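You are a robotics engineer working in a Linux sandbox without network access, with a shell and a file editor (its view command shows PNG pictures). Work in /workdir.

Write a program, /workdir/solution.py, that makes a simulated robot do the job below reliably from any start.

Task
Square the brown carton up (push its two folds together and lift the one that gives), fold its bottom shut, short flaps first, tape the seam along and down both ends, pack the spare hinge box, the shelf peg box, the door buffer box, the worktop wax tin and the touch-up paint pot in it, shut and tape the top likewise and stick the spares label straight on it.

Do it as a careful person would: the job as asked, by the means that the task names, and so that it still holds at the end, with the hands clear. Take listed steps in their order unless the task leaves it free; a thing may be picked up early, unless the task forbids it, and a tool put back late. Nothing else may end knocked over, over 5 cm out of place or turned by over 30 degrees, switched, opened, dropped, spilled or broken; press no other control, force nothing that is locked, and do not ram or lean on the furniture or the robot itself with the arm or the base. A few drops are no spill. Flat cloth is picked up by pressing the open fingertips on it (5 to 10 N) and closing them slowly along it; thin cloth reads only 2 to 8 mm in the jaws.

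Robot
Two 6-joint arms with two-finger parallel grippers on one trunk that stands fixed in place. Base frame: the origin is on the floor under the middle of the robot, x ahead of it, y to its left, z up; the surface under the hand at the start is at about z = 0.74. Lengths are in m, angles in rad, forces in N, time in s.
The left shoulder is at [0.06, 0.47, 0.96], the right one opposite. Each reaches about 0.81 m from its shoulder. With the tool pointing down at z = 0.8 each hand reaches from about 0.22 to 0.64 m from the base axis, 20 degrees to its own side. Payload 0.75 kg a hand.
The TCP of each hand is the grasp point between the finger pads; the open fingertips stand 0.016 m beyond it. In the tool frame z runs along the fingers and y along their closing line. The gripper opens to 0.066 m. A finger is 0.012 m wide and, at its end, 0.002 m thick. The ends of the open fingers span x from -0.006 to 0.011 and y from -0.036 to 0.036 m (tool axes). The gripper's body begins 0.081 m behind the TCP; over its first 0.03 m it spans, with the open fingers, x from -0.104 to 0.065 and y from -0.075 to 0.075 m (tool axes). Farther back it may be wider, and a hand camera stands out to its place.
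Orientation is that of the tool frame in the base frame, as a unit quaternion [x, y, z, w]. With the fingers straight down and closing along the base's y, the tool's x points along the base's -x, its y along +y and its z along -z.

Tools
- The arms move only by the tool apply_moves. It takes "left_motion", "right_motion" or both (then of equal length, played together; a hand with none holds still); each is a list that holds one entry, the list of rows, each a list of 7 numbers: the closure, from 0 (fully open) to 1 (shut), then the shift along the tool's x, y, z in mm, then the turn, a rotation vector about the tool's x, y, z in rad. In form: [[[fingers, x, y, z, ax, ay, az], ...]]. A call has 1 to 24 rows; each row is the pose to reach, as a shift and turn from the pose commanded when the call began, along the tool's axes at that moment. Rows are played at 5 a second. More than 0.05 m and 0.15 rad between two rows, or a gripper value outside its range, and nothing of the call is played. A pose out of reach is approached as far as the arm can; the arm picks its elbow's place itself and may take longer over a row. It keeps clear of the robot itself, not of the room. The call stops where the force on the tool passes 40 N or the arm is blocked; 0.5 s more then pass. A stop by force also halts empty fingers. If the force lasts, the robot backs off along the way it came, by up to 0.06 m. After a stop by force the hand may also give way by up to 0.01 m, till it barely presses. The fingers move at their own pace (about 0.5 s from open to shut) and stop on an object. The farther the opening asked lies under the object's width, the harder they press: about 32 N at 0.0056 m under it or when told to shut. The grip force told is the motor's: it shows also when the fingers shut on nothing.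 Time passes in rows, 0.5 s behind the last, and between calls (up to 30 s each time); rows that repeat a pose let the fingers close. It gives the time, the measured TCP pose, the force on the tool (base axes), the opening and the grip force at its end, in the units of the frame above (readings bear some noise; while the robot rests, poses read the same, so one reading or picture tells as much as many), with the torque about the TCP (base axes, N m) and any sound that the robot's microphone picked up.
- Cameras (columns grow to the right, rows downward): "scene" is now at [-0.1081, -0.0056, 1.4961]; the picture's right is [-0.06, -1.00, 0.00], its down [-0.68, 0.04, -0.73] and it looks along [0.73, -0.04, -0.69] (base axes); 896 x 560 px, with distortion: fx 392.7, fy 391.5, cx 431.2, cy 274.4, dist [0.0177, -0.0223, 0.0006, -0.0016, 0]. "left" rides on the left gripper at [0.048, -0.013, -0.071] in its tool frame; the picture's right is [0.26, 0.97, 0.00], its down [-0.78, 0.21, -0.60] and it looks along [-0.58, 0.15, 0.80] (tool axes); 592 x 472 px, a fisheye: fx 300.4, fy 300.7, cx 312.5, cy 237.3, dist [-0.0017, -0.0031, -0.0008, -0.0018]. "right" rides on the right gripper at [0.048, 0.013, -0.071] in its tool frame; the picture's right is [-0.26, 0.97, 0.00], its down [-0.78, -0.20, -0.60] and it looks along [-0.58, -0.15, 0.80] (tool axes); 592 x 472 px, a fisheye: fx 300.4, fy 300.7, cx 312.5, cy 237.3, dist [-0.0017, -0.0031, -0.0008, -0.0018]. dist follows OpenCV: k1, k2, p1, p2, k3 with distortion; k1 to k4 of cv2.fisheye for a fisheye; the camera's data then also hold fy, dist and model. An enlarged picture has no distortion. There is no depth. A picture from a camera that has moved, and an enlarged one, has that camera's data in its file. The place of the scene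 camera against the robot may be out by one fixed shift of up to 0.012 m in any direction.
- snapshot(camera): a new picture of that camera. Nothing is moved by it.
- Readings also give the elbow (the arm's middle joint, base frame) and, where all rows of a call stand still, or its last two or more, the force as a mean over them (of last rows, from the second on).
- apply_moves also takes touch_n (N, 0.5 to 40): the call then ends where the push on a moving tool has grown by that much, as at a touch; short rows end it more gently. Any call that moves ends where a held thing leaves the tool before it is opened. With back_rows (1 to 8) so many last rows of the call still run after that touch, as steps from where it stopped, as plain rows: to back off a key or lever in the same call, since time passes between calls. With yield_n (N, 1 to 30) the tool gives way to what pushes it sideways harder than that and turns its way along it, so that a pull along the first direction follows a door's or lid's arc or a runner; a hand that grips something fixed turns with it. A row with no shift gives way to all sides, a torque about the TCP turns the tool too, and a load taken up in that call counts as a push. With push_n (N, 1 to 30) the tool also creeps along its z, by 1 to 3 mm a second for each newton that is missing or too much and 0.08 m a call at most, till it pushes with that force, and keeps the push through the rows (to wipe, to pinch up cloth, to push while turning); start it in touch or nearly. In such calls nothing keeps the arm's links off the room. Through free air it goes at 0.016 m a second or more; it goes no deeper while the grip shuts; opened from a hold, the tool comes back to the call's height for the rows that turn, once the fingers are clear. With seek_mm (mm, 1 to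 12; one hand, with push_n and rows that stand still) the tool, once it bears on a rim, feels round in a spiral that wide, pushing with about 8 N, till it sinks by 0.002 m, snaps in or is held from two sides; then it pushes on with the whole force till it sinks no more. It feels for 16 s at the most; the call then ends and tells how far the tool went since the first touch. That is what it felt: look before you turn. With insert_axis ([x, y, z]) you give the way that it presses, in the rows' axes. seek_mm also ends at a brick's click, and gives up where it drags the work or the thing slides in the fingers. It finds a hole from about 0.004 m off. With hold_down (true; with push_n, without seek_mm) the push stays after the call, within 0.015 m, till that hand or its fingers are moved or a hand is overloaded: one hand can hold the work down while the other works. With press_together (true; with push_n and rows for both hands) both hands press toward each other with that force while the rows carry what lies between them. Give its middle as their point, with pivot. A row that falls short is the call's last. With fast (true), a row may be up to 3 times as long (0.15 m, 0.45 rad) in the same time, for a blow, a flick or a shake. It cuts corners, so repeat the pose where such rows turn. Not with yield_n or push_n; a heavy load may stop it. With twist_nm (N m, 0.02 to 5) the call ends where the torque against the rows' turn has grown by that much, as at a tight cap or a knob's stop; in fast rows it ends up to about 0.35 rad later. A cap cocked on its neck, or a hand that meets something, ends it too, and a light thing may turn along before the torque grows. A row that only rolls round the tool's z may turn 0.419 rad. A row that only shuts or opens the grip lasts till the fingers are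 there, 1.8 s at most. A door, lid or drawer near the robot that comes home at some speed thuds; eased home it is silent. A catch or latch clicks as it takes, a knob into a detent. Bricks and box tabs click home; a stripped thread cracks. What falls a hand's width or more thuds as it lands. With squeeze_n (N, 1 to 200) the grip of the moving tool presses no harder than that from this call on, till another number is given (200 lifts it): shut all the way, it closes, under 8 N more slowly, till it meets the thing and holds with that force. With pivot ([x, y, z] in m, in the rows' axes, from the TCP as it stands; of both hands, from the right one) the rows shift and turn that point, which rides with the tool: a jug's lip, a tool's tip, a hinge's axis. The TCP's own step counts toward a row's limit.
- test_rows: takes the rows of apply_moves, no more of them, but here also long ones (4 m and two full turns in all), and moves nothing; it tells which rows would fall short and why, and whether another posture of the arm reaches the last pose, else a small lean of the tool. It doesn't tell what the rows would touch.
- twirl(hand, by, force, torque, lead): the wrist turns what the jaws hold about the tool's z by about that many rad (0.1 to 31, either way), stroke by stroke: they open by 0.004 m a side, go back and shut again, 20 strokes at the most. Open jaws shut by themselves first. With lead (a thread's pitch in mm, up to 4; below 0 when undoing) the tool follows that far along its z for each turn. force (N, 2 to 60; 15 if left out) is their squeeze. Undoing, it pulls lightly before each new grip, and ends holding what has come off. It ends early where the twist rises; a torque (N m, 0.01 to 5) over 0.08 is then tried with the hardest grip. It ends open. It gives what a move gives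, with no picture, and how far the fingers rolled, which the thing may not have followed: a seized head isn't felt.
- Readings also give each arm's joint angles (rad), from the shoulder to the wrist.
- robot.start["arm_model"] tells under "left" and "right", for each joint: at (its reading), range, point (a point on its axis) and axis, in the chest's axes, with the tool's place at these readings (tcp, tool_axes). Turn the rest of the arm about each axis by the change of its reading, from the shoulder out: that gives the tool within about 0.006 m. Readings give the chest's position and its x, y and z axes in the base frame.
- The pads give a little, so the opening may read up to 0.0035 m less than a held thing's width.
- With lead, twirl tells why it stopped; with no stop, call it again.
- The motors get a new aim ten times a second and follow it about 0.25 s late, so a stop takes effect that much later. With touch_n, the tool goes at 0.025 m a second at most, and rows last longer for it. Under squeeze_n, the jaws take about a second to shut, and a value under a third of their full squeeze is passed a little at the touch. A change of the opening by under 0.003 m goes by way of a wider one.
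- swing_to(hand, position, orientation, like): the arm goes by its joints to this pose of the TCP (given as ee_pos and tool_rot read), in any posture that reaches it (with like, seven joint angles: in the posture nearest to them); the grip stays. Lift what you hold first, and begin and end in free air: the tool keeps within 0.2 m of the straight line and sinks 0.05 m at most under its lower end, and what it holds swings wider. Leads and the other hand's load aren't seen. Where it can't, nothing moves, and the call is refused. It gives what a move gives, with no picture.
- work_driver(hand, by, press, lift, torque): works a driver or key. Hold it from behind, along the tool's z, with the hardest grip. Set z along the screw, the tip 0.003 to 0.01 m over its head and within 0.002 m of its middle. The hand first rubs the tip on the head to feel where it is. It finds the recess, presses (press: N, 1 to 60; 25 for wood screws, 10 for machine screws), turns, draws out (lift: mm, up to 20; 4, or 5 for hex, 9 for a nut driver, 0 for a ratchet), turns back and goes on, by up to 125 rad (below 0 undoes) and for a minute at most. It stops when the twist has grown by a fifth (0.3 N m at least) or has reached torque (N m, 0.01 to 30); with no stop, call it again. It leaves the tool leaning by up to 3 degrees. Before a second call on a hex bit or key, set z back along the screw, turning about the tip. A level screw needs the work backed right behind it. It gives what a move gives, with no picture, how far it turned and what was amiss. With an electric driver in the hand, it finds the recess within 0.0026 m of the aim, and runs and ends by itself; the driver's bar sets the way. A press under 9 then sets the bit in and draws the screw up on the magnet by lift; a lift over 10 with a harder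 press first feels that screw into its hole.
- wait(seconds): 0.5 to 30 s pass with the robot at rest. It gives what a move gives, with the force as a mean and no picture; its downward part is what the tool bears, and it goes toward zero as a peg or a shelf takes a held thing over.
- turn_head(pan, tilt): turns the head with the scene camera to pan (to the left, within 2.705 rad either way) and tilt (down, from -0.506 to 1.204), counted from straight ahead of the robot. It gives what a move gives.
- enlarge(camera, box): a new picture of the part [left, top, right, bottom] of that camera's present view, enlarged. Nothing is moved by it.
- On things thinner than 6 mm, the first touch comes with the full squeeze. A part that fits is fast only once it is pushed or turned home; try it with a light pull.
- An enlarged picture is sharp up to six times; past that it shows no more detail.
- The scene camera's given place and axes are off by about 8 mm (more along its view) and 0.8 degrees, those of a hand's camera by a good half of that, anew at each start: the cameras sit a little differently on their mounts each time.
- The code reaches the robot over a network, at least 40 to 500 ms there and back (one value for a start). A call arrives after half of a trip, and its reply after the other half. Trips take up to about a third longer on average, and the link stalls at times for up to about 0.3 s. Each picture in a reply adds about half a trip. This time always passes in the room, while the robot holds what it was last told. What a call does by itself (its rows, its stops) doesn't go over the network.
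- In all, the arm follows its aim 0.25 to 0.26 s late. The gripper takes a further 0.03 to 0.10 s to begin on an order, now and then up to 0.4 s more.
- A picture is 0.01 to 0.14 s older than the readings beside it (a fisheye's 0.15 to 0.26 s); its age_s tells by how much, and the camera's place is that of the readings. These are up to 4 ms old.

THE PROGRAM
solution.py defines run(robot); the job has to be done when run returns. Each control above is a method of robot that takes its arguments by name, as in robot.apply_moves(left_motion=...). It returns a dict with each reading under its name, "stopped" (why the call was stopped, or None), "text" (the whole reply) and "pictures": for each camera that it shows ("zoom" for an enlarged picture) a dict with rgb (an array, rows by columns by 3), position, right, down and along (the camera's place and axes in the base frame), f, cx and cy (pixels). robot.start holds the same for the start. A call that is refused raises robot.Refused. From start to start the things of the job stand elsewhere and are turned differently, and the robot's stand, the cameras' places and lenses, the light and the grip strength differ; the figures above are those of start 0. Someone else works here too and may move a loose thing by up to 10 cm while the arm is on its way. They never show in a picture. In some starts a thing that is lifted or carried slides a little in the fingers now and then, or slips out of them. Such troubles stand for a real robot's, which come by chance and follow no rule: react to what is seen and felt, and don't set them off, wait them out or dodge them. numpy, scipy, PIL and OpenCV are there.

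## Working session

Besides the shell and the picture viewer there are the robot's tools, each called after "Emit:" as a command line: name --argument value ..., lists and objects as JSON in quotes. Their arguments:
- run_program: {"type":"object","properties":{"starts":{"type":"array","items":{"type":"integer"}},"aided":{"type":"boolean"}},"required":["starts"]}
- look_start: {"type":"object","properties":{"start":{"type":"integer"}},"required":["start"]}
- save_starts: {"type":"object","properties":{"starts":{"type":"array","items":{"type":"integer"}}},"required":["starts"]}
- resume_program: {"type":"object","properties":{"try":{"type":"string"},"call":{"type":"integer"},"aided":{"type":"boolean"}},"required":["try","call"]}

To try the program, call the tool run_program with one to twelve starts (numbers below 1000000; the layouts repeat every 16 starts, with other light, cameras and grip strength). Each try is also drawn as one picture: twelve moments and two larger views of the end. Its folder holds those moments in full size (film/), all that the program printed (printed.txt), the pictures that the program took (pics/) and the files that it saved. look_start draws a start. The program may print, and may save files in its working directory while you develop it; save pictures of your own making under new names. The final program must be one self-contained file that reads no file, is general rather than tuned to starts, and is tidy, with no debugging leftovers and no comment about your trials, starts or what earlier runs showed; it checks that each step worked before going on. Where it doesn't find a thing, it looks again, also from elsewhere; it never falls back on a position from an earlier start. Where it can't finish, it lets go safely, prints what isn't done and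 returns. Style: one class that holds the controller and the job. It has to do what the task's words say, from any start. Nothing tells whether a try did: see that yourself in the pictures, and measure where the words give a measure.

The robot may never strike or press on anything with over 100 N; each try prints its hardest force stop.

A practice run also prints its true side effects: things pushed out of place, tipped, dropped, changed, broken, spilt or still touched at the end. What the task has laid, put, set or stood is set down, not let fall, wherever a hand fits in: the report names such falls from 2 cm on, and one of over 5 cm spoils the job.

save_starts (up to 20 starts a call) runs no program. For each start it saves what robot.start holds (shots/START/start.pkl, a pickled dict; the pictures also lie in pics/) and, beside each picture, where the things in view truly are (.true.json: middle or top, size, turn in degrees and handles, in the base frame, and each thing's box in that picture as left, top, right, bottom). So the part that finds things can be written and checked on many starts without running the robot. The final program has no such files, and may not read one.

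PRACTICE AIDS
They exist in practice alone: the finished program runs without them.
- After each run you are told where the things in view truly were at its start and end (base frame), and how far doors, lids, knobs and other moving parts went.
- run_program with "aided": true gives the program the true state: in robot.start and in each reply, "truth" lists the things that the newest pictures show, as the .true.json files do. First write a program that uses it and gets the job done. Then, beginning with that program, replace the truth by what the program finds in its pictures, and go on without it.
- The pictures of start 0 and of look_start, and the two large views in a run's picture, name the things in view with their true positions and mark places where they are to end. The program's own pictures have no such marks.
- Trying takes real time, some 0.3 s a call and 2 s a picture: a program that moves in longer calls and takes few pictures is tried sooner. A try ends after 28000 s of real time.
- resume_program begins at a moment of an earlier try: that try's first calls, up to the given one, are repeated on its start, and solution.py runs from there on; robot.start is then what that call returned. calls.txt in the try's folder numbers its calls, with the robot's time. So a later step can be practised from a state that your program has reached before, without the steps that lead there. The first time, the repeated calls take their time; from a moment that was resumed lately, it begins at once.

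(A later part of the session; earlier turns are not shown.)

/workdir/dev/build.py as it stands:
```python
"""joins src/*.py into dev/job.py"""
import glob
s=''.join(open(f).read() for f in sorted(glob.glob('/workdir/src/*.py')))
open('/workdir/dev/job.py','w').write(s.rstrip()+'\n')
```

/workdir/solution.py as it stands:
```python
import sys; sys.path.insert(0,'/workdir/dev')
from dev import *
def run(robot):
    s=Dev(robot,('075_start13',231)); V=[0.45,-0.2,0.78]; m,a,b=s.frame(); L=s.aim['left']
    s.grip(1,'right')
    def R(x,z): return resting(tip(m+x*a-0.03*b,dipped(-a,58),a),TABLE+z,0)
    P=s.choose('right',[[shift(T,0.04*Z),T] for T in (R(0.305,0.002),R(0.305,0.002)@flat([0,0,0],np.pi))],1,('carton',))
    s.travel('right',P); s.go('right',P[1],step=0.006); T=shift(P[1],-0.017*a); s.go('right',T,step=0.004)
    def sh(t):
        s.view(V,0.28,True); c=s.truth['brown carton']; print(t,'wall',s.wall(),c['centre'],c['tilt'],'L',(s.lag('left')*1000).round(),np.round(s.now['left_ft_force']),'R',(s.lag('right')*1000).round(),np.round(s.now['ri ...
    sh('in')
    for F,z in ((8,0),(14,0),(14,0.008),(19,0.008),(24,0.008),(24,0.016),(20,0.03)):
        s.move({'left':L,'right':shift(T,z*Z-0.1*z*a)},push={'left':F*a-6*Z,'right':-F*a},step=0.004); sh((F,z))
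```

```bash
cd /workdir; cat src/30_motion.py; cat dev/dev.py
```

```text
class Packer:
    """The controller and the job."""

    def __init__(self, robot):
        self.robot, self.now = robot, robot.start
        self.rng = np.random.default_rng(0)
        self.aim, self.q, self.lead, self.sent, self.closure, self.load = {}, {}, {}, {}, {}, {}
        self.push, self.nose = {}, {hand: TIP * Z for hand in HANDS}
        self.offset, self.camera_error = {hand: np.zeros(6) for hand in HANDS}, np.zeros(6)
        self.scene = self.table_tones = self.carton = self.gun = self.label = None
        self.sightings, self.touches, self.edge, self.left_edge = [], [], 0.24, 0.35
        self.goods, self.held, self.packed, self.heard = {}, {}, [], ""
        self.things = {"trunk": (pose([-0.07, 0, 0.4]), np.array([0.257, 0.68, 0.435]))}
        for hand in HANDS:
            self.closure[hand] = 0.0
            self.settle(hand)
            self.sent[hand] = forward(hand, self.q[hand] - sag(hand, self.q[hand]))

    # ---- readings ----

    def call(self, name, **arguments):
        reply = getattr(self.robot, name)(**arguments)
        if "left_ee_pos" in reply:
            self.now = reply
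        self.heard += " ".join(re.findall(r"heard:.*", reply["text"]))
        return reply

    def at(self, hand):
        return forward(hand, self.joints(hand))

    def joints(self, hand):
        q = np.delete(self.now[hand + "_joint angles"], 2)
        return self.offset[hand] + (q * [-1, 1, 1, -1, 1, -1] if hand == "left" else q)

    def gap(self, hand):
        return self.now[hand + "_finger_gap"]

    def lag(self, hand):
        return self.at(hand)[:3, 3] - self.aim[hand][:3, 3]

    def settle(self, hand):
        """Take the measured pose for the aim."""
        self.aim[hand] = self.at(hand)
        self.sent[hand] = pose(self.now[hand + "_ee_pos"], Rotation.from_quat(self.now[hand + "_tool_rot"]).as_matrix())
        self.q[hand], self.lead[hand], self.push[hand] = self.joints(hand), np.zeros(6), np.zeros(3)

    def true_up(self, hand):
        """In free air the tool stands at its aim; if it is far off, the record of the command is wrong."""
        if steps(self.at(hand), self.aim[hand], 0.008, 0.06) > 1:
            aim, lead = self.aim[hand], inverse(forward(hand, self.q[hand] - self.offset[hand])) @ self.sent[hand]
            self.settle(hand)
            self.sent[hand] = self.sent[hand] @ lead
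            self.go(hand, aim, step=0.02, turn=0.08)

    # ---- moves ----

    def command(self, hand, q, force):
        """What to send for a posture, aiming off for friction, weight and the force to be given."""
        self.lead[hand] = np.clip(self.lead[hand] + 4 * (q - self.q[hand]), -FRICTION, FRICTION)
        self.q[hand], self.aim[hand], self.push[hand] = q, forward(hand, q), force
        torque = levers(hand, q, put(self.aim[hand], self.nose[hand])) @ force
        if hand in self.load:
            weight, balls = self.load[hand]
            torque += weight * levers(hand, q, put(self.aim[hand], balls[0, :3]))[:, 2]
        return forward(hand, q - self.offset[hand] + self.lead[hand] - sag(hand, q) + GIVE * torque)

    def play(self, tracks, **options):
        """Send each hand through its postures and forces, one a row."""
        poses = {hand: [self.sent[hand]] for hand in tracks}
        for row in zip(*tracks.values()):
            goals = {hand: self.command(hand, *entry) for hand, entry in zip(tracks, row)}
            n = max(steps(poses[hand][-1], T, 0.048, 0.145) for hand, T in goals.items())
            for hand, T in goals.items():
                poses[hand] += [between(poses[hand][-1], T, i / n) for i in range(1, n + 1)]
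        for first in range(1, len(poses[hand]), 24):
            for hand, sent in poses.items():
                rows = inverse(self.sent[hand]) @ np.array(sent[first:first + 24])
                options[hand + "_motion"] = [np.c_[np.full(len(rows), self.closure[hand]), 1000 * rows[:, :3, 3],
                                                   Rotation.from_matrix(rows[:, :3, :3]).as_rotvec()].tolist()]
                self.sent[hand] = sent[first + len(rows) - 1]
            reply = self.call("apply_moves", **options)
            short = [float(far) for far in re.findall(r"short by ([0-9.]+) m", reply["text"])]
            if reply["stopped"] or max(short, default=0) > 0.008:
                for hand in tracks:
                    self.settle(hand)
                why = reply["stopped"] or "out of reach"
                raise (Slip if "left the tool" in why else Trouble)("a move fell short: " + why)

    def move(self, paths, step=0.03, turn=0.1, rest=0, push=None, **options):
        """Straight moves through the poses given for each hand, the hands in step.

        push gives, for a hand, the force that it is to bear on the work with: one for all poses or one for each.
        """
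        paths = {h: [p] if isinstance(p, np.ndarray) else list(p) for h, p in paths.items()}
        forces = {h: np.broadcast_to((push or {}).get(h, 0.0), (len(p), 3)) for h, p in paths.items()}
        tracks, last = {h: [(self.q[h], self.push[h])] for h in paths}, dict(self.aim)
        for k, leg in enumerate(zip(*paths.values())):
            n = max(max(steps(last[h], T, step, turn), int(np.linalg.norm(forces[h][k] - tracks[h][-1][1]) / 3))
                    for h, T in zip(paths, leg))
            for hand, T in zip(paths, leg):
                before = tracks[hand][-1][1]
                for t in np.arange(1, n + 1) / n:
                    q = nearest_posture(hand, between(last[hand], T, t), tracks[hand][-1][0])
                    if q is None or (q < Q_MIN).any() or (q > Q_MAX).any():
                        raise Trouble(f"the {hand} hand cannot reach {T[:3, 3].round(2)}")
                    tracks[hand].append((q, before + t * (forces[hand][k] - before)))
                last[hand] = T
        self.play({h: t[1:] + t[-1:] * rest for h, t in tracks.items()}, **options)

    def go(self, hand, path, push=0.0, **options):
        self.move({hand: path}, push={hand: push}, **options)

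    def by(self, hand, offset, **options):
        self.go(hand, shift(self.aim[hand], offset), **options)

    def grip(self, closure, *hands, **options):
        self.closure.update({hand: float(closure) for hand in hands})
        self.play({hand: [(self.q[hand], self.push[hand])] * 3 for hand in hands}, **options)

    def bear(self, hand, force, reach=0.02):
        """Push with a force on what the fingers meet within reach of their aim."""
        way, gone, more = unit(force), 0.0, 0.0
        for _ in range(6):
            self.by(hand, more * way, push=force, step=0.004)
            more = self.lag(hand) @ way
            gone += more
            if abs(more) < 0.002:
                return
            if abs(gone) > reach:
                break
        raise Trouble(f"the {hand} hand does not meet the carton where it should")

    def balls(self, hand, closure=None):
        balls = hand_balls(self.closure[hand] if closure is None else closure)
        return np.vstack([balls, self.load[hand][1]]) if hand in self.load else balls

    def clearances(self, hand, track, closure=None, without=()):
        """For each posture, how far the arm and its load stay from each thing in the room."""
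        points, radii = arm_balls(hand, np.atleast_2d(track), self.balls(hand, closure))
        gaps = [points[..., 2] - TABLE + 0.03 * ("table" in without) * (np.arange(len(radii)) < 8)]
        gaps += [box_distance(*box, points) for name, box in self.things.items() if name not in without]
        other = HANDS[hand == "left"]
        if other not in without:
            others, their_radii = arm_balls(other, self.q[other][None], self.balls(other))
            gaps.append((np.linalg.norm(points[:, :, None] - others[0], axis=-1) - their_radii).min(axis=-1))
        return (np.array(gaps) - radii).min(axis=-1).T

    def route(self, hand, goal):
        """Corners of a free way to a posture, found by growing a tree from each end."""
        start = self.q[hand]
        need = np.minimum(self.clearances(hand, [start, goal]).min(axis=0) - 0.002, 0.03)

        def free(a, b):
            track = np.linspace(a, b, int(np.abs(b - a).max() / 0.03) + 2)
            blocked = (self.clearances(hand, track) < need).any(axis=1)
            return (True, b) if not blocked.any() else (False, track[max(blocked.argmax() - 2, 0)])

        if free(start, goal)[0]:
            return [start, goal]
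        low = np.maximum(np.minimum(start, goal) - 0.7, Q_MIN + 0.1)
        high = np.minimum(np.maximum(start, goal) + 0.7, Q_MAX - 0.1)
        low[2] = max(low[2], 0.5)
        trees = [[[start]], [[goal]]]
        for count in range(1500):
            target, tips = self.rng.uniform(low, high), {}
            for side in (count % 2, 1 - count % 2):
                branch = min(trees[side], key=lambda way: np.linalg.norm(way[-1] - target))
                joined, target = free(branch[-1], target)
                tips[side] = branch + [target]
                trees[side].append(tips[side])
            if joined:
                way = tips[0] + tips[1][::-1]
                way = np.vstack([np.linspace(a, b, 4, endpoint=False) for a, b in zip(way, way[1:])] + [goal])
                corners = [0]
                while corners[-1] < len(way) - 1:
                    i = corners[-1]
                    corners.append(next((j for j in range(len(way) - 1, i, -1) if free(way[i], way[j])[0]), i + 1))
                return way[corners]
        raise Trouble(f"no free way for the {hand} hand")

    def travel(self, hand, path):
        """Go round everything to the first pose of path, in a posture that can follow the rest."""
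        path = [path] if isinstance(path, np.ndarray) else path
        tracks = [follow(hand, path, q) for q in postures(hand, path[0])]
        tracks = [t for t in tracks if t[0] > 0]
        if not tracks:
            raise Trouble(f"the {hand} hand cannot reach {path[0][:3, 3].round(2)}")
        goal = max(tracks, key=lambda t: min(t[0], 0.3) - 0.02 * np.abs(t[1][0] - self.q[hand]).sum())[1][0]
        corners, track = self.route(hand, goal), []
        for a, b in zip(corners, corners[1:]):
            n = int(np.abs(b - a).max() / 0.12) + 1
            while True:
                poses = [forward(hand, q) for q in np.linspace(a, b, n + 1)]
                if all(steps(A, B, 0.036, 0.115) == 1 for A, B in zip(poses, poses[1:])):
                    break
                n += 1 + n // 8
            track += list(np.linspace(a, b, n + 1)[1:])
        self.play({hand: [(q, np.zeros(3)) for q in track]})
        if np.abs(self.joints(hand) - goal).max() > 0.5:
            self.q[hand] = self.joints(hand)
            if follow(hand, path, self.q[hand])[0] < 0:
                raise Trouble(f"the {hand} wrist turned the other way")
        self.true_up(hand)

    def rate(self, hand, path, closure, without, near):
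        """How well an arm can follow a path: up to 1, and below 0 if it cannot."""
        room, track = best_track(hand, path)
        if room < 0.02:
            return -1.0
        gap = self.clearances(hand, track, closure, ("table", *without)).min()
        return min(room / 0.3, 1) / 3 + min(gap / near, 1) * 2 / 3 if gap > 0 else max(gap * 10, -0.9)

    def choose(self, hand, paths, closure=None, without=(), near=0.02):
        """Of many paths, listed from the most wanted on, the best that the arm can follow."""
        best, most = None, 0.0
        for i, path in enumerate(paths):
            cost = 0.1 * i / len(paths)
            if most > 1 - cost:
                break
            score = self.rate(hand, path, closure, without, near) - cost
            if score > most:
                best, most = path, score
        if best is None:
            raise NoRoom(f"the {hand} hand has no room for its work")
        return best

    def back_off(self, hand):
        """Draw a hand back and up from whatever it touches."""
        self.settle(hand)
        for offset in (0.03 * Z - 0.04 * self.aim[hand][:3, 2], 0.04 * Z, -0.04 * self.aim[hand][:3, 2]):
            if follow(hand, [self.aim[hand], shift(self.aim[hand], offset)], self.q[hand])[0] > 0:
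                return self.by(hand, offset, step=0.012)
"""development wrapper round job.Packer: state per call, truth, debug pictures"""
import sys,os,glob,pickle,json,time; sys.path.insert(0,'/workdir/dev')
import build
from job import *
import job
np.set_printoptions(precision=4,suppress=True,linewidth=170)
from base import project as proj0
D=np.radians
class Dev(Packer):
    verbose=False
    SKIP=('robot','now','n','_v')
    def __init__(s,robot,resume=None):
        s.n=0; s.truth={}; s.st={}
        Packer.__init__(s,robot); s.settruth(robot.start)
        if resume and robot.start['clock']>0:
            s.n=resume[1]; st={}
            with open(glob.glob(f'/workdir/runs/{resume[0]}*/state.pkl')[0],'rb') as fh:
                while True:
                    try: k,v=pickle.load(fh); st[k]=v
                    except Exception: break
            for k in sorted(st):
                if k<s.n:
                    with open('state.pkl','ab') as g: pickle.dump((k,st[k]),g)
            s.__dict__.update(pickle.loads(st[s.n]))
    def settruth(s,r):
        if isinstance(r.get('truth'),list):
            s.truth={t['name']:t for t in r['truth']}; s.st.setdefault('seen',{}).update(s.truth)
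    def save(s):
        with open('state.pkl','ab') as f: pickle.dump((s.n,pickle.dumps({k:v for k,v in s.__dict__.items() if k not in s.SKIP})),f)
    def call(s,name,**kw):
        s.n+=1; r=Packer.call(s,name,**kw)
        if name in('snapshot','enlarge'): s.settruth(r)
        s.save(); return r
    def look(s,middle,half):
        v=Packer.look(s,middle,half)
        with open('views.pkl','ab') as f: pickle.dump(SimpleNamespace(eye=v.eye,f=v.f,centre=v.centre,size=v.size,table=s.table_tones,n=s.n,truth=s.truth,q={h:s.joints(h) for h in HANDS},gap={h:s.gap(h) for h in HANDS},middle=middle,half=half),f)
        s._v=v; return v
    def do(s,f,*a):
        try: f(*a); s.mark(f.__name__)
        except Trouble as e:
            import traceback; print('TROUBLE',f.__name__,e,[(t.name,t.lineno) for t in traceback.extract_tb(e.__traceback__)][1:4]); s.show(); s.look(WORK+0.1*Z,0.3); raise SystemExit
    def mark(s,tag): s.save(); print(f'== {tag} [{s.n}]')
    def show(s,tag='',hands=HANDS):
        o=f'[{s.n}] {tag}'
        for h in ([hands] if isinstance(hands,str) else hands):
            o+=f' | {h[0]} {s.at(h)[:3,3].round(3)} e{(s.lag(h)*1000).round(1)} {np.degrees(np.linalg.norm(turn_between(s.at(h),s.aim[h]))):.1f}d F{np.round(s.now[h+"_ft_force"])} g{s.gap(h)*1000:.1f}'
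        for l in s.now['text'].split('\n'):
            if not l.startswith(('clock','left_','right_','chest','head pan','left joints','right joints','stops so')) and 'f, cx and cy' not in l: o+=' // '+l
        print(o)
    def view(s,P,half=0.3,quiet=False):
        pic=s.st.get('scenepic')
        if pic is None: pic=s.st['scenepic']={k:v for k,v in s.call('snapshot',camera='scene')['pictures']['scene'].items() if k!='rgb'}
        uv=proj0(pic,P)[0]; w=half*pic['f']/np.linalg.norm(np.array(P)-pic['position']); h=w*0.75
        z=s.call('enlarge',camera='scene',box=[int(v) for v in (max(uv[0]-w,0),max(uv[1]-h,0),min(uv[0]+w,896),min(uv[1]+h,560))])
        if not quiet: s.tsum()
        return z['pictures']['zoom']
    def tsum(s):
        T=s.truth; g=lambda n:T.get("brown carton "+n,{}).get("now"); c=T.get("brown carton")
        f=lambda e:" ".join(k[0].upper()+str(g(k+" "+e+" flap")) for k in ("left","right","front","back") if g(k+" "+e+" flap") is not None)
        print(f"   T[{s.n}] wall",s.wall(),"| bot",f("bottom"),"| top",f("top"),"|","" if not c else (c["centre"],c["yaw"],c["tilt"]))
    def wall(s):
        g=lambda n:s.truth.get("brown carton "+n,{}).get("now")
        return g("left wall") or g("right wall") or (g("back wall") and round(180-g("back wall"),1))
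    def true_things(s):
        for n,t in s.st['seen'].items():
            if 'size' in t and 'centre' in t and not n.startswith('brown') and n!='spares label':
                s.things[n]=(flat(t['centre'],D(t['yaw'])),np.array(t['size'])/2)
    def lying(s):
        t=s.truth['brown carton']; a=heading(D(t['yaw'])); return np.array([*t['centre'][:2],0.74]),a,np.cross(Z,a)
    def choose(s,hand,paths,closure=None,without=(),**kw):
        try: return Packer.choose(s,hand,paths,closure,without,**kw)
        except Trouble:
            names=['table']+[n for n in s.things if n not in without]+['other']
            for p in paths[:4*s.verbose]:
                room,tr=best_track(hand,p)
                c=None if tr is None else s.clearances(hand,tr,closure,('table',*without)).min(axis=0)
                print('# room',round(room,2),None if tr is None else (len(tr),{n:round(float(v),3) for n,v in zip(names,c) if v<0.01}))
            raise
    def see_carton(s,*a,**k):
        k0=k.get('least',0.2); t0=time.time()
        try: v=Packer.see_carton(s,*a,**k)
        finally:
            v=s.__dict__.pop('_v'); 
            lines=carton_points(carton_lines(v,s.faces(),s.carton.row,s.carton.height),[s.carton.row],s.carton.height)[0]
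            s.overlay(v,lines); r=s.carton.row
            print(f'[{s.n}] C {r[0]:.3f} {r[1]:.3f} {np.degrees(r[2]):.0f} {np.degrees(r[3]):.0f} f{edge_fit(v,lines):.2f} {s.carterr()}{s.flaperr()}')
        return v
    def overlay(s,v,lines):
        im=v.rgb.copy()
        for l in project(v,lines): cv2.line(im,tuple((l[0]*16).astype(int)),tuple(((l[0]+0.4*(l[1]-l[0]))*16).astype(int)),(0,255,255),1,cv2.LINE_AA,4)
        cv2.imwrite(f'o{s.n:04d}.jpg',im[...,::-1])
    def flaperr(s):
        if s.carton.height is None: return ''
        inv=s.carton.height==INVERTED; names=('left','front','right','back') if inv else ('right','front','left','back')
        t=[s.truth.get(f'brown carton {n} {"bottom" if inv else "top"} flap',{}).get('now') for n in names]
        return ' |'+' '.join(f'{np.degrees(b):.0f}/'+('-' if v is None else f'{v:.0f}') for b,v in zip(s.carton.upper,t))
    def carterr(s):
        t=s.truth.get('brown carton')
        if t is None: return '?'
        x,y,yaw,ph=s.carton.row; w=s.wall()
        if s.carton.height is None: return f"e{(x-t['centre'][0])*1000:.0f},{(y-t['centre'][1])*1000:.0f},{np.degrees(yaw)-t['yaw']:.0f} w{w} t{t['tilt']}"
        d=min((np.array([x,y])+k*(WIDTH*heading(yaw+ph)+BOARD/2*heading(yaw+np.pi/2))[:2]-t['centre'][:2] for k in (1,-1)),key=np.linalg.norm)
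        return f"e{d[0]*1000:.0f},{d[1]*1000:.0f},{np.degrees(wrap(yaw-D(t['yaw']),np.pi)):.0f} w{w} t{t['tilt']}"
    def report(s):
        for n,(T,h) in s.things.items():
            t=s.st.get('seen',{}).get({'tape gun':'blue tape gun'}.get(n,n))
            if n=='tape gun': T=s.gun
            if n=='label feeder': t=s.st.get('seen',{}).get('spares label'); T=s.label@flat([0,0,0],-np.pi/2)
            if t and 'centre' in t: print(n[:12],((T[:3,3]-t['centre'])*1000).round(1)[:2],round(float(np.degrees(wrap(yaw_of(T)-D(t['yaw']),np.pi))),1),end='; ')
        print('edge',round(s.edge,3),round(s.left_edge,3),'leaflet',s.things['leaflet'][0][:2,3].round(2),round(np.degrees(yaw_of(s.things['leaflet'][0]))),s.things['leaflet'][1].round(2))
    def rate_site(s,m,y):
        r=Packer.rate_site(s,m,y)
        return r
    def touch_table(s,h,T):
        try: return Packer.touch_table(s,h,T)
        finally: print(f'[{s.n}] touch {h} {T[:2,3].round(2)} z {(finger_ends(s.at(h),s.gap(h))[:,2].min()-0.74)*1000:.1f} lag {s.lag(h)[2]*1000:.1f} F {np.round(s.now[h+"_ft_force"])}')
```

```bash
cd /workdir; cat src/40_eyes.py src/90_job.py; ls runs | tail -20; grep -n "def " dev/steps.py
```

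```text
    # ---- looking ----

    def look(self, middle, half):
        """An enlarged view of what lies within half of a point."""
        correction = nudge(self.camera_error, WORK)
        whole = SimpleNamespace(**{**vars(self.scene), "eye": correction @ self.scene.eye})
        middle = np.asarray(middle, float)
        size = np.minimum(half * pixels_per_metre(whole, middle) * np.array([1, 0.8]), np.divide(whole.size, 2))
        centre = np.clip(project(whole, middle), size, whole.size - size)
        box = np.r_[centre - size, centre + size].round().astype(int).tolist()
        picture = self.call("enlarge", camera="scene", box=box)["pictures"]["zoom"]
        view = view_of(picture)
        view.eye, view.rgb, view.fields = correction @ view.eye, picture["rgb"], {}
        view.tones = tones(view.rgb) - self.table_tones
        solid = cv2.morphologyEx(coloured(view, "dark").astype(np.uint8), cv2.MORPH_OPEN, np.ones((9, 9)))
        view.hidden = cv2.dilate(solid, np.ones((9, 9))) > 0
        return view

    def park(self, *hands):
        for hand in hands or HANDS:
            if np.linalg.norm(self.aim[hand][:3, 3] - PARKS[hand]) > 0.01:
                self.travel(hand, tool(PARKS[hand], -Z, Y))

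    def face_table(self):
        self.things["leaflet"] = (pose([0.85, -0.3, 0.9]), np.array([0.27, 0.4, 0.2]))
        self.things["unseen"] = (pose([0.5, 0, TABLE]), np.array([0.5, 1, 0.08]))
        self.park()
        self.call("turn_head", pan=-0.22, tilt=0.9)
        picture = self.call("snapshot", camera="scene")["pictures"]["scene"]
        self.scene = view_of(picture)
        spots = np.mgrid[0.35:0.55:0.01, -0.5:0.3:0.01, TABLE:1].reshape(3, -1).T
        self.table_tones = np.median(sample(tones(picture["rgb"]), project(self.scene, spots)), axis=0)

    def showing(self, hand, low, high, least_dip):
        """A free pose, between two heights, in which the camera sees both fingertips, if there is one."""
        side, eye = 1 if hand == "left" else -1, self.scene.eye[:3, 3]
        for _ in range(3000):
            x, y, z, dip, yaw, roll = self.rng.uniform([self.edge + 0.04, -0.15, low, least_dip, -120, -120],
                                                       [0.55, self.left_edge - 0.05 if side > 0 else 0.6, high, 90, 30, 120])
            T = tip([x, side * y, z], dipped(heading(rad(side * yaw)), dip), heading(rad(side * yaw + 90)))
            T = resting(turned(T, T[:3, 2], rad(roll), T[:3, 3]), z)
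            room, track = best_track(hand, [shift(T, 0.05 * Z), T])
            if room > 0.3 and (self.clearances(hand, track, 0).min(axis=0)[1:] > 0.025).all():
                middles, radii = arm_balls(hand, track[-1:], hand_balls(0)[4:])
                rays = np.array([unit(end - eye) for end in finger_ends(T)])
                apart = np.linalg.norm(np.cross(middles[0, :, None] - eye, rays), axis=-1) - radii[:, None]
                if apart.min() > 0.012 and (middles[0, :, 2] - radii).min() > TABLE + 0.012:
                    return T

    def calibrate(self, count, touch):
        """Show the fingertips to the camera, in the air or on the table, and find its errors and those of the joints."""
        for k, hand in enumerate(HANDS):
            self.grip(0, hand)
            shown = sum(arm == k for arm, _ in self.touches) if touch else 0
            for _ in range(2 * count):
                T = self.showing(hand, *((TABLE, TABLE, 65) if touch else (0.85, 1.02, 15))) if shown < count else None
                if T is None:
                    break
                self.travel(hand, [shift(T, 0.05 * Z), T] if touch else T)
                with suppress(Trouble):
                    if touch and self.touch_table(hand, T):
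                        self.touches.append((k, self.joints(hand) - self.offset[hand]))
                view = self.look(T[:3, 3], 0.11)
                marks = finger_marks(view, self.at(hand), self.gap(hand))
                view = SimpleNamespace(eye=inverse(nudge(self.camera_error, WORK)) @ view.eye, f=view.f, centre=view.centre)
                self.sightings += [(k, self.joints(hand) - self.offset[hand], view, *mark) for mark in marks]
                if touch:
                    self.go(hand, shift(T, 0.05 * Z))
                shown += bool(marks)
            self.park(hand)
        errors, misfit = fit_errors(self.sightings, self.touches)
        if misfit > 0.002 or len(self.sightings) < 20:
            raise Trouble("the arms and the camera do not agree")
        self.camera_error = errors[12:]
        for hand, offset in zip(HANDS, errors.reshape(3, 6)):
            self.offset[hand], self.q[hand] = offset, self.q[hand] + offset - self.offset[hand]
            self.aim[hand] = forward(hand, self.q[hand])

    def touch_table(self, hand, T):
        self.go(hand, shift(T, 0.01 * Z), step=0.015)
        for depth in (0.004, 0.009, 0.014):
            self.go(hand, shift(T, -depth * Z), step=0.0025)
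            if self.lag(hand)[2] > 0.003:
                return True
        return False

    def survey(self):
        """Find everything on the table."""
        self.park()
        self.find_furniture()
        for name in GOODS:
            if name not in self.packed:
                self.find_good(name)
        self.find_label()
        self.find_gun()
        self.find_carton()
        self.things.pop("unseen", None)

    def find_furniture(self):
        """The table's near and left edges, and the leaflet that stands at its back."""
        view = self.look([0.5, -0.1, TABLE], 0.7)
        spots = np.mgrid[0.2:0.42:0.002, -0.6:0.3:0.01, TABLE:1].transpose(1, 2, 3, 0)[:, :, 0]
        wood = (np.abs(sample(view.tones, project(view, spots))) < [0.12, 0.15, 0.2]).all(axis=-1)
        self.edge = np.median(spots[np.cumsum(wood - 0.5, axis=0).argmin(axis=0), 0, 0])
        spots = np.mgrid[0.36:0.75:0.01, 0.335:0.55:0.005, TABLE:1].transpose(1, 2, 3, 0)[:, :, 0]
        strips = np.median(sample(view.tones, project(view, spots)), axis=0)
        self.left_edge = spots[0, np.argmax(np.r_[np.abs(strips[3:] - strips[:-3]).max(axis=1), 1] > 0.06), 1] + 0.01
        feet = [sight(view, pixels, TABLE) for pixels in blobs(coloured(view, "white"), 3, 300)]
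        feet = [p[(p[:, 0] > 0.4) & (p[:, 0] < 0.85) & (np.abs(p[:, 1] + 0.25) < 0.45)] for p in feet]
        feet = [p for p in feet if len(p) > 300 and np.ptp(p[:, 1]) > 0.22]
        if feet:
            points = min(feet, key=lambda p: p[:, 0].min())
            depths = {yaw: points @ heading(yaw) for yaw in rad(np.arange(-40, 41))}
            yaw = max(depths, key=lambda yaw: (depths[yaw] < depths[yaw].min() + 0.015).sum())
            local = put(inverse(flat([0, 0, 0], yaw)), points[depths[yaw] < depths[yaw].min() + 0.02])
            middle = put(flat([0, 0, 0], yaw), [local[:, 0].min() + 0.1, (local[:, 1].min() + local[:, 1].max()) / 2, 0.87])
            self.things["leaflet"] = (flat(middle, yaw), np.array([0.1, np.ptp(local[:, 1]) / 2 + 0.005, 0.13]))

    def search(self, name, colour, z, fit, half):
        """Look for a thing where it was last seen, then at each patch of its colour, then with the arms away."""
        for attempt in range(3):
            if attempt == 0 and name in self.things:
                places = [self.things[name][0][:3, 3]]
            else:
                if attempt == 2:
                    self.park()
                view = self.look([0.48, -0.12, TABLE], 0.66)
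                patches = blobs(coloured(view, colour), 3, (0.012 * pixels_per_metre(view, WORK)) ** 2)
                places = [sight(view, pixels.mean(axis=0), z) for pixels in patches]
                places = [p for p in places if self.edge - 0.03 < p[0] < 0.8 and -0.8 < p[1] < 0.6
                          and box_distance(*self.things["leaflet"], p) > 0][:4]
            for place in places:
                view = self.look(place, half)
                scale = pixels_per_metre(view, place)
                for pixels in blobs(coloured(view, colour), 0.005 * scale, (0.015 * scale) ** 2)[:3]:
                    found = fit(view, pixels, sight(view, pixels.mean(axis=0), z))
                    if found is not None:
                        return found
        raise Trouble(f"the {name} is not to be seen")

    def find_good(self, name):
        colour, size, is_round = GOODS[name]
        solid = drum(size[0], size[2]) if is_round else block(size)

        def fit(view, pixels, middle):
            whole, best, least = with_print(view, pixels, pixels_per_metre(view, middle)), None, 0.003
            for order in ([0, 1, 2], [0, 2, 1], [1, 2, 0]):
                corners, upright = solid[:, order], is_round and order[2] == 2
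                starts = [flat([*middle[:2], TABLE + size[order[2]] / 2], k * np.pi / 4) for k in range(1 if upright else 4)]
                T, misfit = fit_outline([(view, np.eye(4), whole, corners)], starts, LEVEL_DOUBT)
                if misfit < least:
                    best, least = SimpleNamespace(T=T, size=size[order], corners=corners, round=upright), misfit - 0.001
                if least < 0.0003:
                    break
            return best

        good = self.goods[name] = self.search(name, colour, TABLE + size[2] / 2, fit, 0.13)
        self.things[name] = (good.T, good.size / 2)
        return good

    def find_label(self):
        """The label on its feeder; its x axis points into the feeder."""

        def fit(view, pixels, middle):
            starts = [flat(middle, yaw) for yaw in (-0.5, 0, 0.5)]
            T, misfit = fit_outline([(view, np.eye(4), pixels, block(LABEL))], starts, LEVEL_DOUBT)
            return flat(T[:3, 3], wrap(yaw_of(T), np.pi)) if misfit < 0.003 else None

        self.label = self.search("label feeder", "white", TABLE + 0.075, fit, 0.15)
        self.things["label feeder"] = (along(self.label, [0.0145, 0, -0.037]), np.array([0.0715, 0.06, 0.039]))

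    def find_gun(self):
        def fit(view, pixels, middle):
            scale = pixels_per_metre(view, middle)
            blue = blobs(coloured(view, "bluish"), 2, (0.03 * scale) ** 2)
            away = [sight(view, part.mean(axis=0), middle[2]) - middle for part in blue]
            hubs, handles = ([k for k, d in enumerate(away) if near < np.linalg.norm(d) < far] for near, far in ((0, 0.06), (0.09, 0.17)))
            if hubs and handles:
                parts = [(pixels, drum(0.106, 0.05) + ROLL), (blue[hubs[0]], drum(0.072, 0) + ROLL + 0.024 * Z),
                         (blue[handles[0]], block([0.124, 0.02, 0.03]) + HANDLE)]
                start = along(flat(middle, np.arctan2(*-away[handles[0]][1::-1]) - 0.2), -ROLL * [1, 1, 0])
                T, misfit = fit_outline([(view, np.eye(4), *part) for part in parts], [start], LEVEL_DOUBT)
                return T if misfit < 0.003 else None

        self.gun = self.search("tape gun", "tape", TABLE + 0.029, fit, 0.24)
        self.note_gun()

    def note_gun(self):
        for name, (middle, half) in GUN_PARTS.items():
            self.things[name] = (along(self.gun, middle), np.array(half))

    # ---- the job ----

    def withdraw(self):
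        """Put back what the hands still hold, and bring them clear."""
        for hand in HANDS[::-1]:
            with suppress(Trouble):
                self.settle(hand)
                held = self.held.get(hand)
                if held and self.gap(hand) > 0.01:
                    self.by(hand, 0.03 * Z, step=0.012)
                    self.set_down(hand, [shift(held.home, 0.06 * Z), held.home])
            self.held.pop(hand, None)
            self.load.pop(hand, None)
            self.nose[hand] = TIP * Z
            with suppress(Trouble):
                self.grip(min(self.closure[hand], 0.6), hand)
            with suppress(Trouble):
                if np.linalg.norm(self.at(hand)[:3, 3] - PARKS[hand]) > 0.03:
                    self.back_off(hand)
        self.park()

    def attempt(self, step, *arguments, tries=4):
        """Do a step; after trouble, draw back, look at everything anew and try again."""
        for left in range(tries - 1, -1, -1):
            try:
                return step(*arguments)
            except Trouble as trouble:
                print(f"{step.__name__}: {trouble}")
                self.withdraw()
                if not left or isinstance(trouble, NoRoom) and left < tries - 1:
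                    raise
                self.survey()
067_start13
068_start3
068_start6
069_start0
069_start12
069_start13
069_start3
070_start13
070_start3
071_start3
072_start13
073_start13
073_start7
074_start0
074_start12
074_start13
074_start7
075_start13
076_start13
077_start13
2:def park(s):
6:def flatbox(s,C,a,h=0.013): s.things['carton']=(flat(C+0.085*a+h/2*Z,np.arctan2(a[1],a[0])),np.array([0.205,0.135,h/2]))
7:def crack(s,C,a,b,top=40):
16:def foldhand(O,a,ph,hmin=0.13):
20:def kframe(p,a,h): return pose(p,np.column_stack([a,h,np.cross(a,h)]))
21:def standup(s,C,a,b,ph,goal,a1):
35:def tube(s,base=0.74):
40:def flap_pt(Hn,m,ang,r,off=0.0):
42:def tubethings(s,c,a,e,zh=0.925):
46:def shortpath(s,Hf,w,m,fwd,zh,top=100,d0=0.03):
57:def ang(s,n): return s.st['seen']['brown carton '+n]['now']
58:def wedgepath(Hn,m,top,w):
65:def farcrease(Hn,m,e,tilt=30,side=33):
73:def gunat(P,pitch,fwd):
76:def takegun(s,G):
80:def roller(s): return put(s.at('right'),s.nose['right'])
81:def holdpose(p,f,el): return tip(p,f*np.cos(D(el))-Z*np.sin(D(el)),np.cross(Z,f))
82:def geo(s,top=0.931):
85:def rshow(s,tag,O,f):
89:def guntruth(s,guess=None):
93:    def res(x):
98:def gunpose(P,pitch,fwd): return gunat(P,pitch,fwd)@inverse(GRIP)
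99:def fixgun(s):
102:def tshow(s,tag,half=0.16,V=None):
107:def sounds(s): 
111:def handlook(s,hand,target,places,half=0.1,off=(0,0,0)):
120:def putgun(s,G):
123:def flippaths(C0,f0,C1,f1,sense,hand,roll,el=14,lift=0.935):
126:    def at(C,f,t,el,out):
```

```bash
cd /workdir; cat src/70_flaps.py
```

```text
    # ---- the flaps ----

    def hinge(self, k):
        """The middle of an upper flap's hinge, the way along it and the level way into the carton."""
        middle, f, n = self.frame()
        e, way = heading(self.carton.row[2] + self.carton.row[3]), 1 if k < 2 else -1
        root = middle + way * (WIDTH * e if k % 2 else LENGTH * f) + (self.carton.height + HINGE[k % 2] - TABLE) * Z
        return (root, f, -way * n) if k % 2 else (root, e, -way * np.cross(e, Z))

    def on_flap(self, k, run, bend, r, off=0.0):
        """A point off a flap's outer face, run along its hinge and r from it, at a bend in degrees."""
        root, way, inward = self.hinge(k)
        return root + run * way + r * dipped(inward, bend - 90) - (off + BOARD) * dipped(inward, bend)

    def bend(self, k):
        return np.degrees(self.carton.upper[k])

    def expect(self, k, bend):
        self.carton.upper[k] = rad(bend)
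        self.note_carton()

    def hold_carton(self):
        """The left hand keeps the carton in place by the left flap: on its edge if it stands up, else gripping it."""
        _, f, inward = self.hinge(LEFT)
        upright = self.bend(LEFT) > -18
        if upright:
            edge = self.on_flap(LEFT, 0.065, self.bend(LEFT), FLAP, -BOARD / 2)
            holds = [tool(edge + 0.006 * inward + 0.01 * Z, dipped(inward, 30), roll * f) for roll in (1, -1)]
            paths = [[shift(T, 0.04 * Z), T] for T in holds]
        else:
            holds = [tool(self.on_flap(LEFT, 0, bend, FLAP - 0.016, -BOARD / 2), dipped(inward, 90 + bend), roll * inward)
                     for bend, roll in product((self.bend(LEFT) - 8, self.bend(LEFT) - 16), (1, -1))]
            paths = [[along(T, [0, 0, -0.055]), T] for T in holds]
        path = self.choose("left", paths, 0, (FLAPS[LEFT], "right"))
        self.closure["left"] = 0.0
        self.travel("left", path)
        self.see_carton(0.006, 2)
        self.go("left", path[1], step=0.008)
        if upright:
            self.bear("left", -7 * Z, 0.012)
        else:
            self.grip(1, "left")
            if self.gap("left") < 0.0008:
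                raise Trouble("the flap is not in the jaws")
        return path[0]

    def let_carton_go(self, clear):
        self.grip(0, "left")
        self.go("left", clear, step=0.01)
        self.park("left")

    def square(self):
        """Push the near wall round, past the right angle, till the tube stays square."""
        clear, goal = self.hold_carton(), rad(106)
        for _ in range(5):
            if self.carton.row[3] > rad(87):
                break
            (root, e, _), (_, f, n), yaw = self.hinge(NEAR), self.frame(), self.carton.row[2]
            corner = root + WIDTH * e - 0.015 * Z
            points = [corner - 0.13 * heading(yaw + t) - BOARD * heading(yaw + t - np.pi / 2)
                      for t in np.linspace(self.carton.row[3], goal, 6)]
            paths = [[tip(point, dipped(f, dip), roll * n) for point in [points[0] - 0.03 * f] + points]
                     for dip, roll in product((45, 55, 35), (1, -1))]
            path = self.choose("right", paths, 1, ("carton", *FLAPS))
            self.closure["right"] = 1.0
            self.travel("right", path)
            self.go("right", path[1:], step=0.01)
            self.call("wait", seconds=3)
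            self.go("right", path[-2::-1], step=0.02)
            self.carton.row[:2] += WIDTH * (e - heading(yaw + rad(84)))[:2]
            self.carton.row[3] = rad(84)
            self.note_carton()
            self.park("right")
            self.see_carton(0.03, 10, 18)
            goal += 0.9 * (np.pi / 2 - self.carton.row[3])
        self.let_carton_go(clear)
        self.see_carton(0.012, 4, 5, (10, 10, 10, 10))
        if abs(self.carton.row[3] - np.pi / 2) > rad(6):
            raise Trouble("the carton is not square")

    def crease(self, k, fingers, lead_in, squeezes):
        """With the jaws astride a short wall, press its flap down into the carton, so that it stays nearly shut.

        lead_in gives places of the inner fingertip, inward of the hinge and above it; squeezes, how far inward and the gap.
        """
        root, e, inward = self.hinge(k)
        packed = self.carton.height == UPRIGHT
        depth = -0.017 if packed else -0.024

        def place(x, z, gap, roll):
            return tip(root + (0.01 if packed else 0.04) * e + x * inward + z * Z, fingers, roll * inward, -roll * gap / 2)

        lead_in = lead_in + [(lead_in[-1][0], depth)]
        paths = [[place(x, z, JAW, roll) for x, z in lead_in] for roll in (1, -1)]
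        path = self.choose("right", paths, 0, ("carton", FLAPS[k]), near=0.01)
        roll = 1 if path is paths[0] else -1
        self.closure["right"] = 0.0
        self.travel("right", path)
        self.go("right", path[1:], step=0.009)
        for x, gap in squeezes[:len(squeezes) - packed]:
            self.closure["right"] = 1 - gap / JAW
            for _ in range(2):
                with suppress(Slip):
                    self.go("right", place(x, depth, gap, roll), step=0.003, rest=2)
                    break
        self.call("wait", seconds=10)
        self.closure["right"] = 0.25
        for _ in range(2):
            with suppress(Slip):
                self.go("right", place(0.036, depth, 0.05, roll), step=0.006)
                break
        self.go("right", place(0.03, 0.09, 0.05, roll), step=0.015)
        self.expect(k, 62)

    def dragging_path(self, k, sense, bends, dips, way, roll):
        """The fingers lie over a flap's edge and draw it toward them: inward if sense is 1, outward if it is -1."""
        path = []
        for bend in bends:
            dip = np.interp(abs(bend), *dips)
            off = (sense - 1) * BOARD / 2
            if dip + sense * bend < 90:
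                point = self.on_flap(k, 0, bend, FLAP - 0.004, -BOARD / 2) + 0.025 * dipped(way, dip) + 0.013 * dipped(way, dip - 90)
            else:
                point = self.on_flap(k, 0, bend, 0.06, off + sense * 0.002)
            path.append(tip(point, dipped(way, dip), roll * np.cross(Z, way)))
        return [shift(path[0], 0.04 * Z)] + path

    def shut_short_flaps(self):
        """Fold the near flap and the far flap in, and crease them."""
        if min(self.bend(NEAR), self.bend(FAR)) > 55:
            return
        _, f, n = self.frame()
        clear = self.hold_carton()
        if self.bend(NEAR) < 55:
            arc = [(0.055 * np.sin(t) - off * np.cos(t), 0.055 * np.cos(t) + off * np.sin(t)) for t, off
                   in [(self.carton.upper[NEAR], 0.04)] + [(t, 0.008) for t in np.linspace(self.carton.upper[NEAR], np.pi / 2, 8)]]
            self.crease(NEAR, 0.45 * n - Z, arc, [(0.041, 0.045), (0.028, 0.032), (0.019, 0.023), (0.011, 0.015)])
        if self.bend(FAR) < 35:
            paths = [self.dragging_path(FAR, 1, np.linspace(self.bend(FAR), 100, 11), ([0, 20, 70], [low, low + 2, high]), f, roll)
                     for high, low, roll in product((88, 80), (45, 38, 30), (1, -1))]
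            path = self.choose("right", paths, 1, ("carton", FLAPS[FAR], FLAPS[NEAR]), near=0.01)
            self.closure["right"] = 1.0
            self.travel("right", path)
            self.go("right", path[1:], step=0.01)
            self.call("wait", seconds=3)
            self.go("right", path[-2:-5:-1] + [shift(path[-4], 0.07 * Z)], step=0.015)
            self.expect(FAR, 42)
        self.let_carton_go(clear)
        self.park("right")
        self.see_carton(0.025, 8, 8, (40, 10, 25, 10))
        if 25 < self.bend(FAR) < 55:
            _, f, n = self.frame()
            self.crease(FAR, 0.58 * f + 0.65 * n - Z, [(0.034, 0.1), (0.036, 0.05), (0.042, 0)], [(0.027, 0.045), (0.018, 0.031), (0.011, 0.024)])
            self.park("right")
            self.see_carton(0.025, 8, 8, (30, 10, 15, 10))
        if min(self.bend(NEAR), self.bend(FAR)) < 55:
            raise Trouble("a short flap stands too high")

    def top(self):
        """The middle of the shut carton's top."""
        return np.array([*self.carton.row[:2], self.carton.height + HINGE[1] + BOARD])

    def shut_long_flaps(self):
        """Fold both long flaps in together, and leave the left fingertips across the seam to hold them."""
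        _, f, n = self.frame()
        paths = {}
        for hand, k, way, dips, closure in (("left", LEFT, -n, (26, 33, 33), 0), ("right", RIGHT, unit(n + 0.6 * f), (30, 45, 55), 1)):
            marks = [(self.bend(k), 0.035)] + [(t, 0.004) for t in [*np.linspace(self.bend(k), 0, 3), *range(15, 91, 15)]]
            choices = [[tip(self.on_flap(k, -0.05, t, 0.062, off), dipped(way, np.interp(t, (-45, 0, 90), dips)), roll * np.cross(Z, way))
                        for t, off in marks] for roll in (1, -1)]
            paths[hand] = self.choose(hand, choices, closure, ("carton", *FLAPS, *HANDS))
            self.closure[hand] = float(closure)
            self.travel(hand, paths[hand])
        self.see_carton(0.006, 2)
        self.move({hand: path[1:-1] for hand, path in paths.items()}, step=0.008,
                  push={hand: np.outer([0, 0, 0, 0, 0, -1, -2, -3], Z) for hand in HANDS})
        self.go("right", resting(paths["right"][-1], self.top()[2] - 0.002, 0), step=0.004, push=-8 * Z)
        self.go("left", resting(paths["left"][-1], self.top()[2] + 0.002), step=0.004, push=-4 * Z)
        self.carton.upper[:] = np.pi / 2
        before = self.top()
        self.see_carton(0.02, 6, 4)
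        over = resting(shift(paths["left"][-1], self.top() - before - 0.033 * n), self.top()[2])
        self.go("left", shift(over, 0.002 * Z), step=0.005, push=-4 * Z)
        self.go("left", over, push=-16 * Z)
        self.call("wait", seconds=3)
        self.by("right", 0.03 * Z + 0.03 * dipped(unit(-n - 0.6 * f), -55), step=0.01)
        self.park("right")
        self.see_carton(0.008, 3, 3, (0, 0, 0, 45))
        if self.bend(RIGHT) < 78:
            raise Trouble("the long flaps have not stayed down")
        self.expect(RIGHT, 90)

    def spread_long_flaps(self):
        """Bend both long flaps outward together, to make room for a hand."""
        if max(self.bend(LEFT), self.bend(RIGHT)) < -26:
            return
        _, f, n = self.frame()
        paths = {}
        for hand, k, ways in (("left", LEFT, [-n]), ("right", RIGHT, [unit(n + 0.3 * f), n])):
            choices = [self.dragging_path(k, -1, np.linspace(self.bend(k), -95, 11), ([0, 80], [dip, dip + 18]), way, roll)
                       for way, dip, roll in product(ways, (40, 33), (1, -1))]
            paths[hand] = self.choose(hand, choices, 1, (FLAPS[k], *HANDS), near=0.01)
            self.closure[hand] = 1.0
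            self.travel(hand, paths[hand])
        self.see_carton(0.006, 2)
        self.move({hand: path[1:] for hand, path in paths.items()}, step=0.008)
        self.call("wait", seconds=6)
        self.move({hand: path[-2:4:-1] + [shift(path[5], 0.06 * Z)] for hand, path in paths.items()}, step=0.012)
        self.expect(LEFT, -38)
        self.expect(RIGHT, -38)
        self.park()
        self.see_carton(0.025, 8, 4, (10, 35, 10, 35))
        if max(self.bend(LEFT), self.bend(RIGHT)) > -26:
            raise Trouble("the long flaps have not stayed out")
```

```bash
cd /workdir; sed -n 1,34p dev/steps.py; cat runs/074_start13*/solution.py 2>/dev/null | head -40; ls runs/074_start13; cat runs/074_start13/printed.txt | tail -30
```

```text
from dev import *
def park(s):
    s.things['wall']=(pose([0.9,0,1.0]),np.array([0.1,1,0.5]))
    s.travel('left',tool([0.3,0.45,1.08],-Z,Y)); s.travel('right',tool([0.28,-0.62,1.08],-Z,Y))
    s.call('snapshot',camera='scene'); s.true_things()
def flatbox(s,C,a,h=0.013): s.things['carton']=(flat(C+0.085*a+h/2*Z,np.arctan2(a[1],a[0])),np.array([0.205,0.135,h/2]))
def crack(s,C,a,b,top=40):
    flatbox(s,C,a); tl=D(30); tr=D(58)
    L=tip(C-0.008*a-0.15*b,-Z*np.cos(tl)+b*np.sin(tl),-a); R=tip(C+0.305*a-0.075*b,-Z*np.cos(tr)-a*np.sin(tr),Z,0.034)
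    s.grip(1,'left'); s.travel('right',[shift(R,0.05*Z),R]); s.travel('left',[shift(L,0.04*Z),L])
    s.move({'left':shift(L,0.004*Z),'right':shift(R,0.0005*Z)},step=0.01)
    s.by('left',-0.012*Z,step=0.005); L=shift(L,Z*(s.at('left')[2,3]+0.0005-L[2,3])); s.go('left',L,step=0.005)
    s.by('right',-0.035*a,step=0.004); s.by('left',0.026*b,step=0.004); s.by('left',-0.018*Z,step=0.004)
    R=s.aim['right']
    s.go('right',[shift(R,0.155*((np.cos(t)-1)*a+(np.sin(t)-0.035)*Z)) for t in D(np.linspace(2,top,5)[1:])],step=0.015)
def foldhand(O,a,ph,hmin=0.13):
    w=np.array([0.24+0.17*np.cos(ph),0.17*np.sin(ph)]); d=np.linalg.norm(w); h=max(w[1],hmin) if ph<np.pi/2 else w[1]
    el=np.arcsin(h/d)-np.arctan2(w[1],w[0])+ph/2; z=-a*np.cos(el)-Z*np.sin(el)
    return tip(O+a*np.sqrt(d*d-h*h)+(h+0.004)*Z+z*min(0.075,0.028/np.tan(ph/2)),z,Z)
def kframe(p,a,h): return pose(p,np.column_stack([a,h,np.cross(a,h)]))
def standup(s,C,a,b,ph,goal,a1):
    e=np.array([np.cos(ph),0,np.sin(ph)]); K0=along(kframe(C+0.002*Z,a,b),0.085*e); K2=kframe([*goal,0.74+0.135],a1,-Z)
    s.things['carton']=(K0,np.array([0.12+0.085*e[0],0.135,0.087*e[2]]))
    path=[shift(K0,0.03*Z)]+[between(K0,K2,t) for t in np.linspace(0,1,7)[1:]]
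    for T,z in zip(path[1:],(0.90,0.92,0.925,0.925,0.92,0.895)): T[2,3]=z
    path.append(K2); c=[]
    for p in (35,40,45,50):
      for sg in (1,-1):
        g=tool([0.12,-0.108,0],np.cos(D(p))*Y-np.sin(D(p))*e,sg*np.cross(Y,e))
        P=[along(K0@g,[0,0,-0.06]),K0@g]+[K@g for K in path]; c.append(P+[along(P[-1],[0,0,-0.05])])
    P=c[s.choose('right',c,0.4,('carton',))]
    s.grip(0.3,'right'); s.travel('right',P); s.go('right',P[1],step=0.015); s.grip(1,'right'); s.show('grip','right')
    s.go('right',P[2:-2]); s.go('right',P[-2],step=0.005); s.grip(0.3,'right'); s.go('right',P[-1],step=0.015)
    s.things['carton']=(K2,np.array([0.12+0.085*e[0],0.135,0.087*e[2]]))
import sys; sys.path.insert(0,'/workdir/dev')
from dev import *
def run(robot):
    s=Dev(robot); s.face_table(); s.calibrate(12,False); s.survey(); s.report(); s.mark('first survey')
    s.calibrate(3,True); s.survey(); s.report(); s.mark('surveyed')
    for name in sorted(GOODS,key=lambda n:-s.goods[n].T[1,3]): s.clear_away(name); s.mark(name)
    s.park(); s.survey(); s.report(); s.mark('cleared')
    s.lay_ready(); s.mark('ready'); s.crack_open(); s.mark('cracked'); s.press_folds(); s.mark('pressed'); s.stand_up(); s.mark('stood')
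calls.txt
film
film.png
o0085.jpg
o0086.jpg
o0129.jpg
o0130.jpg
o0168.jpg
o0169.jpg
o0170.jpg
o0171.jpg
o0174.jpg
o0180.jpg
o0181.jpg
o0184.jpg
o0190.jpg
o0191.jpg
o0194.jpg
o0200.jpg
o0201.jpg
o0204.jpg
o0210.jpg
o0211.jpg
o0215.jpg
o0233.jpg
o0234.jpg
pics
printed.txt
solution.py
state.pkl
views.pkl
site [ 0.48 -0.11] -90 0.93
[174] carton [ 0.484 -0.142] [-111.9    2. ] fit 0.37 | err [-3. -0.] 0.1 wall 2.0 tilt 0
[180] carton [ 0.501 -0.119] [-109.2    2. ] fit 0.41 | err [-3.  0.] -0.2 wall None tilt 0
[181] carton [ 0.501 -0.119] [-109.2    2. ] fit 0.41 | err [-3.  0.] -0.2 wall None tilt 0
[184] carton [ 0.501 -0.119] [-109.3    2. ] fit 0.37 | err [-3. -0.] -0.3 wall 2.0 tilt 0
[190] carton [ 0.5   -0.118] [-109.    2.] fit 0.41 | err [-3.  1.] 0.0 wall None tilt 0
[191] carton [ 0.5   -0.118] [-108.9    2. ] fit 0.41 | err [-3.  1.] 0.1 wall None tilt 0
[194] carton [ 0.5   -0.119] [-109.    2.] fit 0.37 | err [-3.  0.] 0.0 wall 2.0 tilt 0
[200] carton [ 0.5   -0.118] [-108.9    2. ] fit 0.41 | err [-3.  1.] 0.1 wall None tilt 0
[201] carton [ 0.5   -0.118] [-108.9    2. ] fit 0.42 | err [-3.  1.] 0.1 wall None tilt 0
[204] carton [ 0.499 -0.118] [-108.8    2. ] fit 0.37 | err [-4.  1.] 0.2 wall 2.0 tilt 0
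[210] carton [ 0.5   -0.118] [-108.9    2.1] fit 0.41 | err [-3. -0.] 0.1 wall None tilt 0
[211] carton [ 0.499 -0.118] [-108.7    2.1] fit 0.41 | err [-4.  0.] 0.3 wall None tilt 0
== ready [211]
[215] carton [ 0.499 -0.118] [-108.8    2.1] fit 0.38 | err [-4. -0.] 0.2 wall 2.0 tilt 0
[217] touch right [ 0.33 -0.38] z 1.1 lag 4.1 F [-9. -7. 19.]
[220] touch left [ 0.35 -0.06] z 0.7 lag 4.7 F [-3.  6.  5.]
[233] carton [ 0.514 -0.113] [-112.    10.6] fit 0.37 | err [-2. -1.] 0.0 wall None tilt 0
[234] carton [ 0.514 -0.112] [-111.9    9.1] fit 0.38 | err [-2.  0.] 0.1 wall None tilt 0
Traceback (most recent call last):
  File "solution.py", line 8, in run
    s.lay_ready(); s.mark('ready'); s.crack_open(); s.mark('cracked'); s.press_folds(); s.mark('pressed'); s.stand_up(); s.mark('stood')
                                    ~~~~~~~~~~~~^^
  File "/workdir/dev/job.py", line 1209, in crack_open
    raise Trouble("the carton has stayed flat")
job.Trouble: the carton has stayed flat
```

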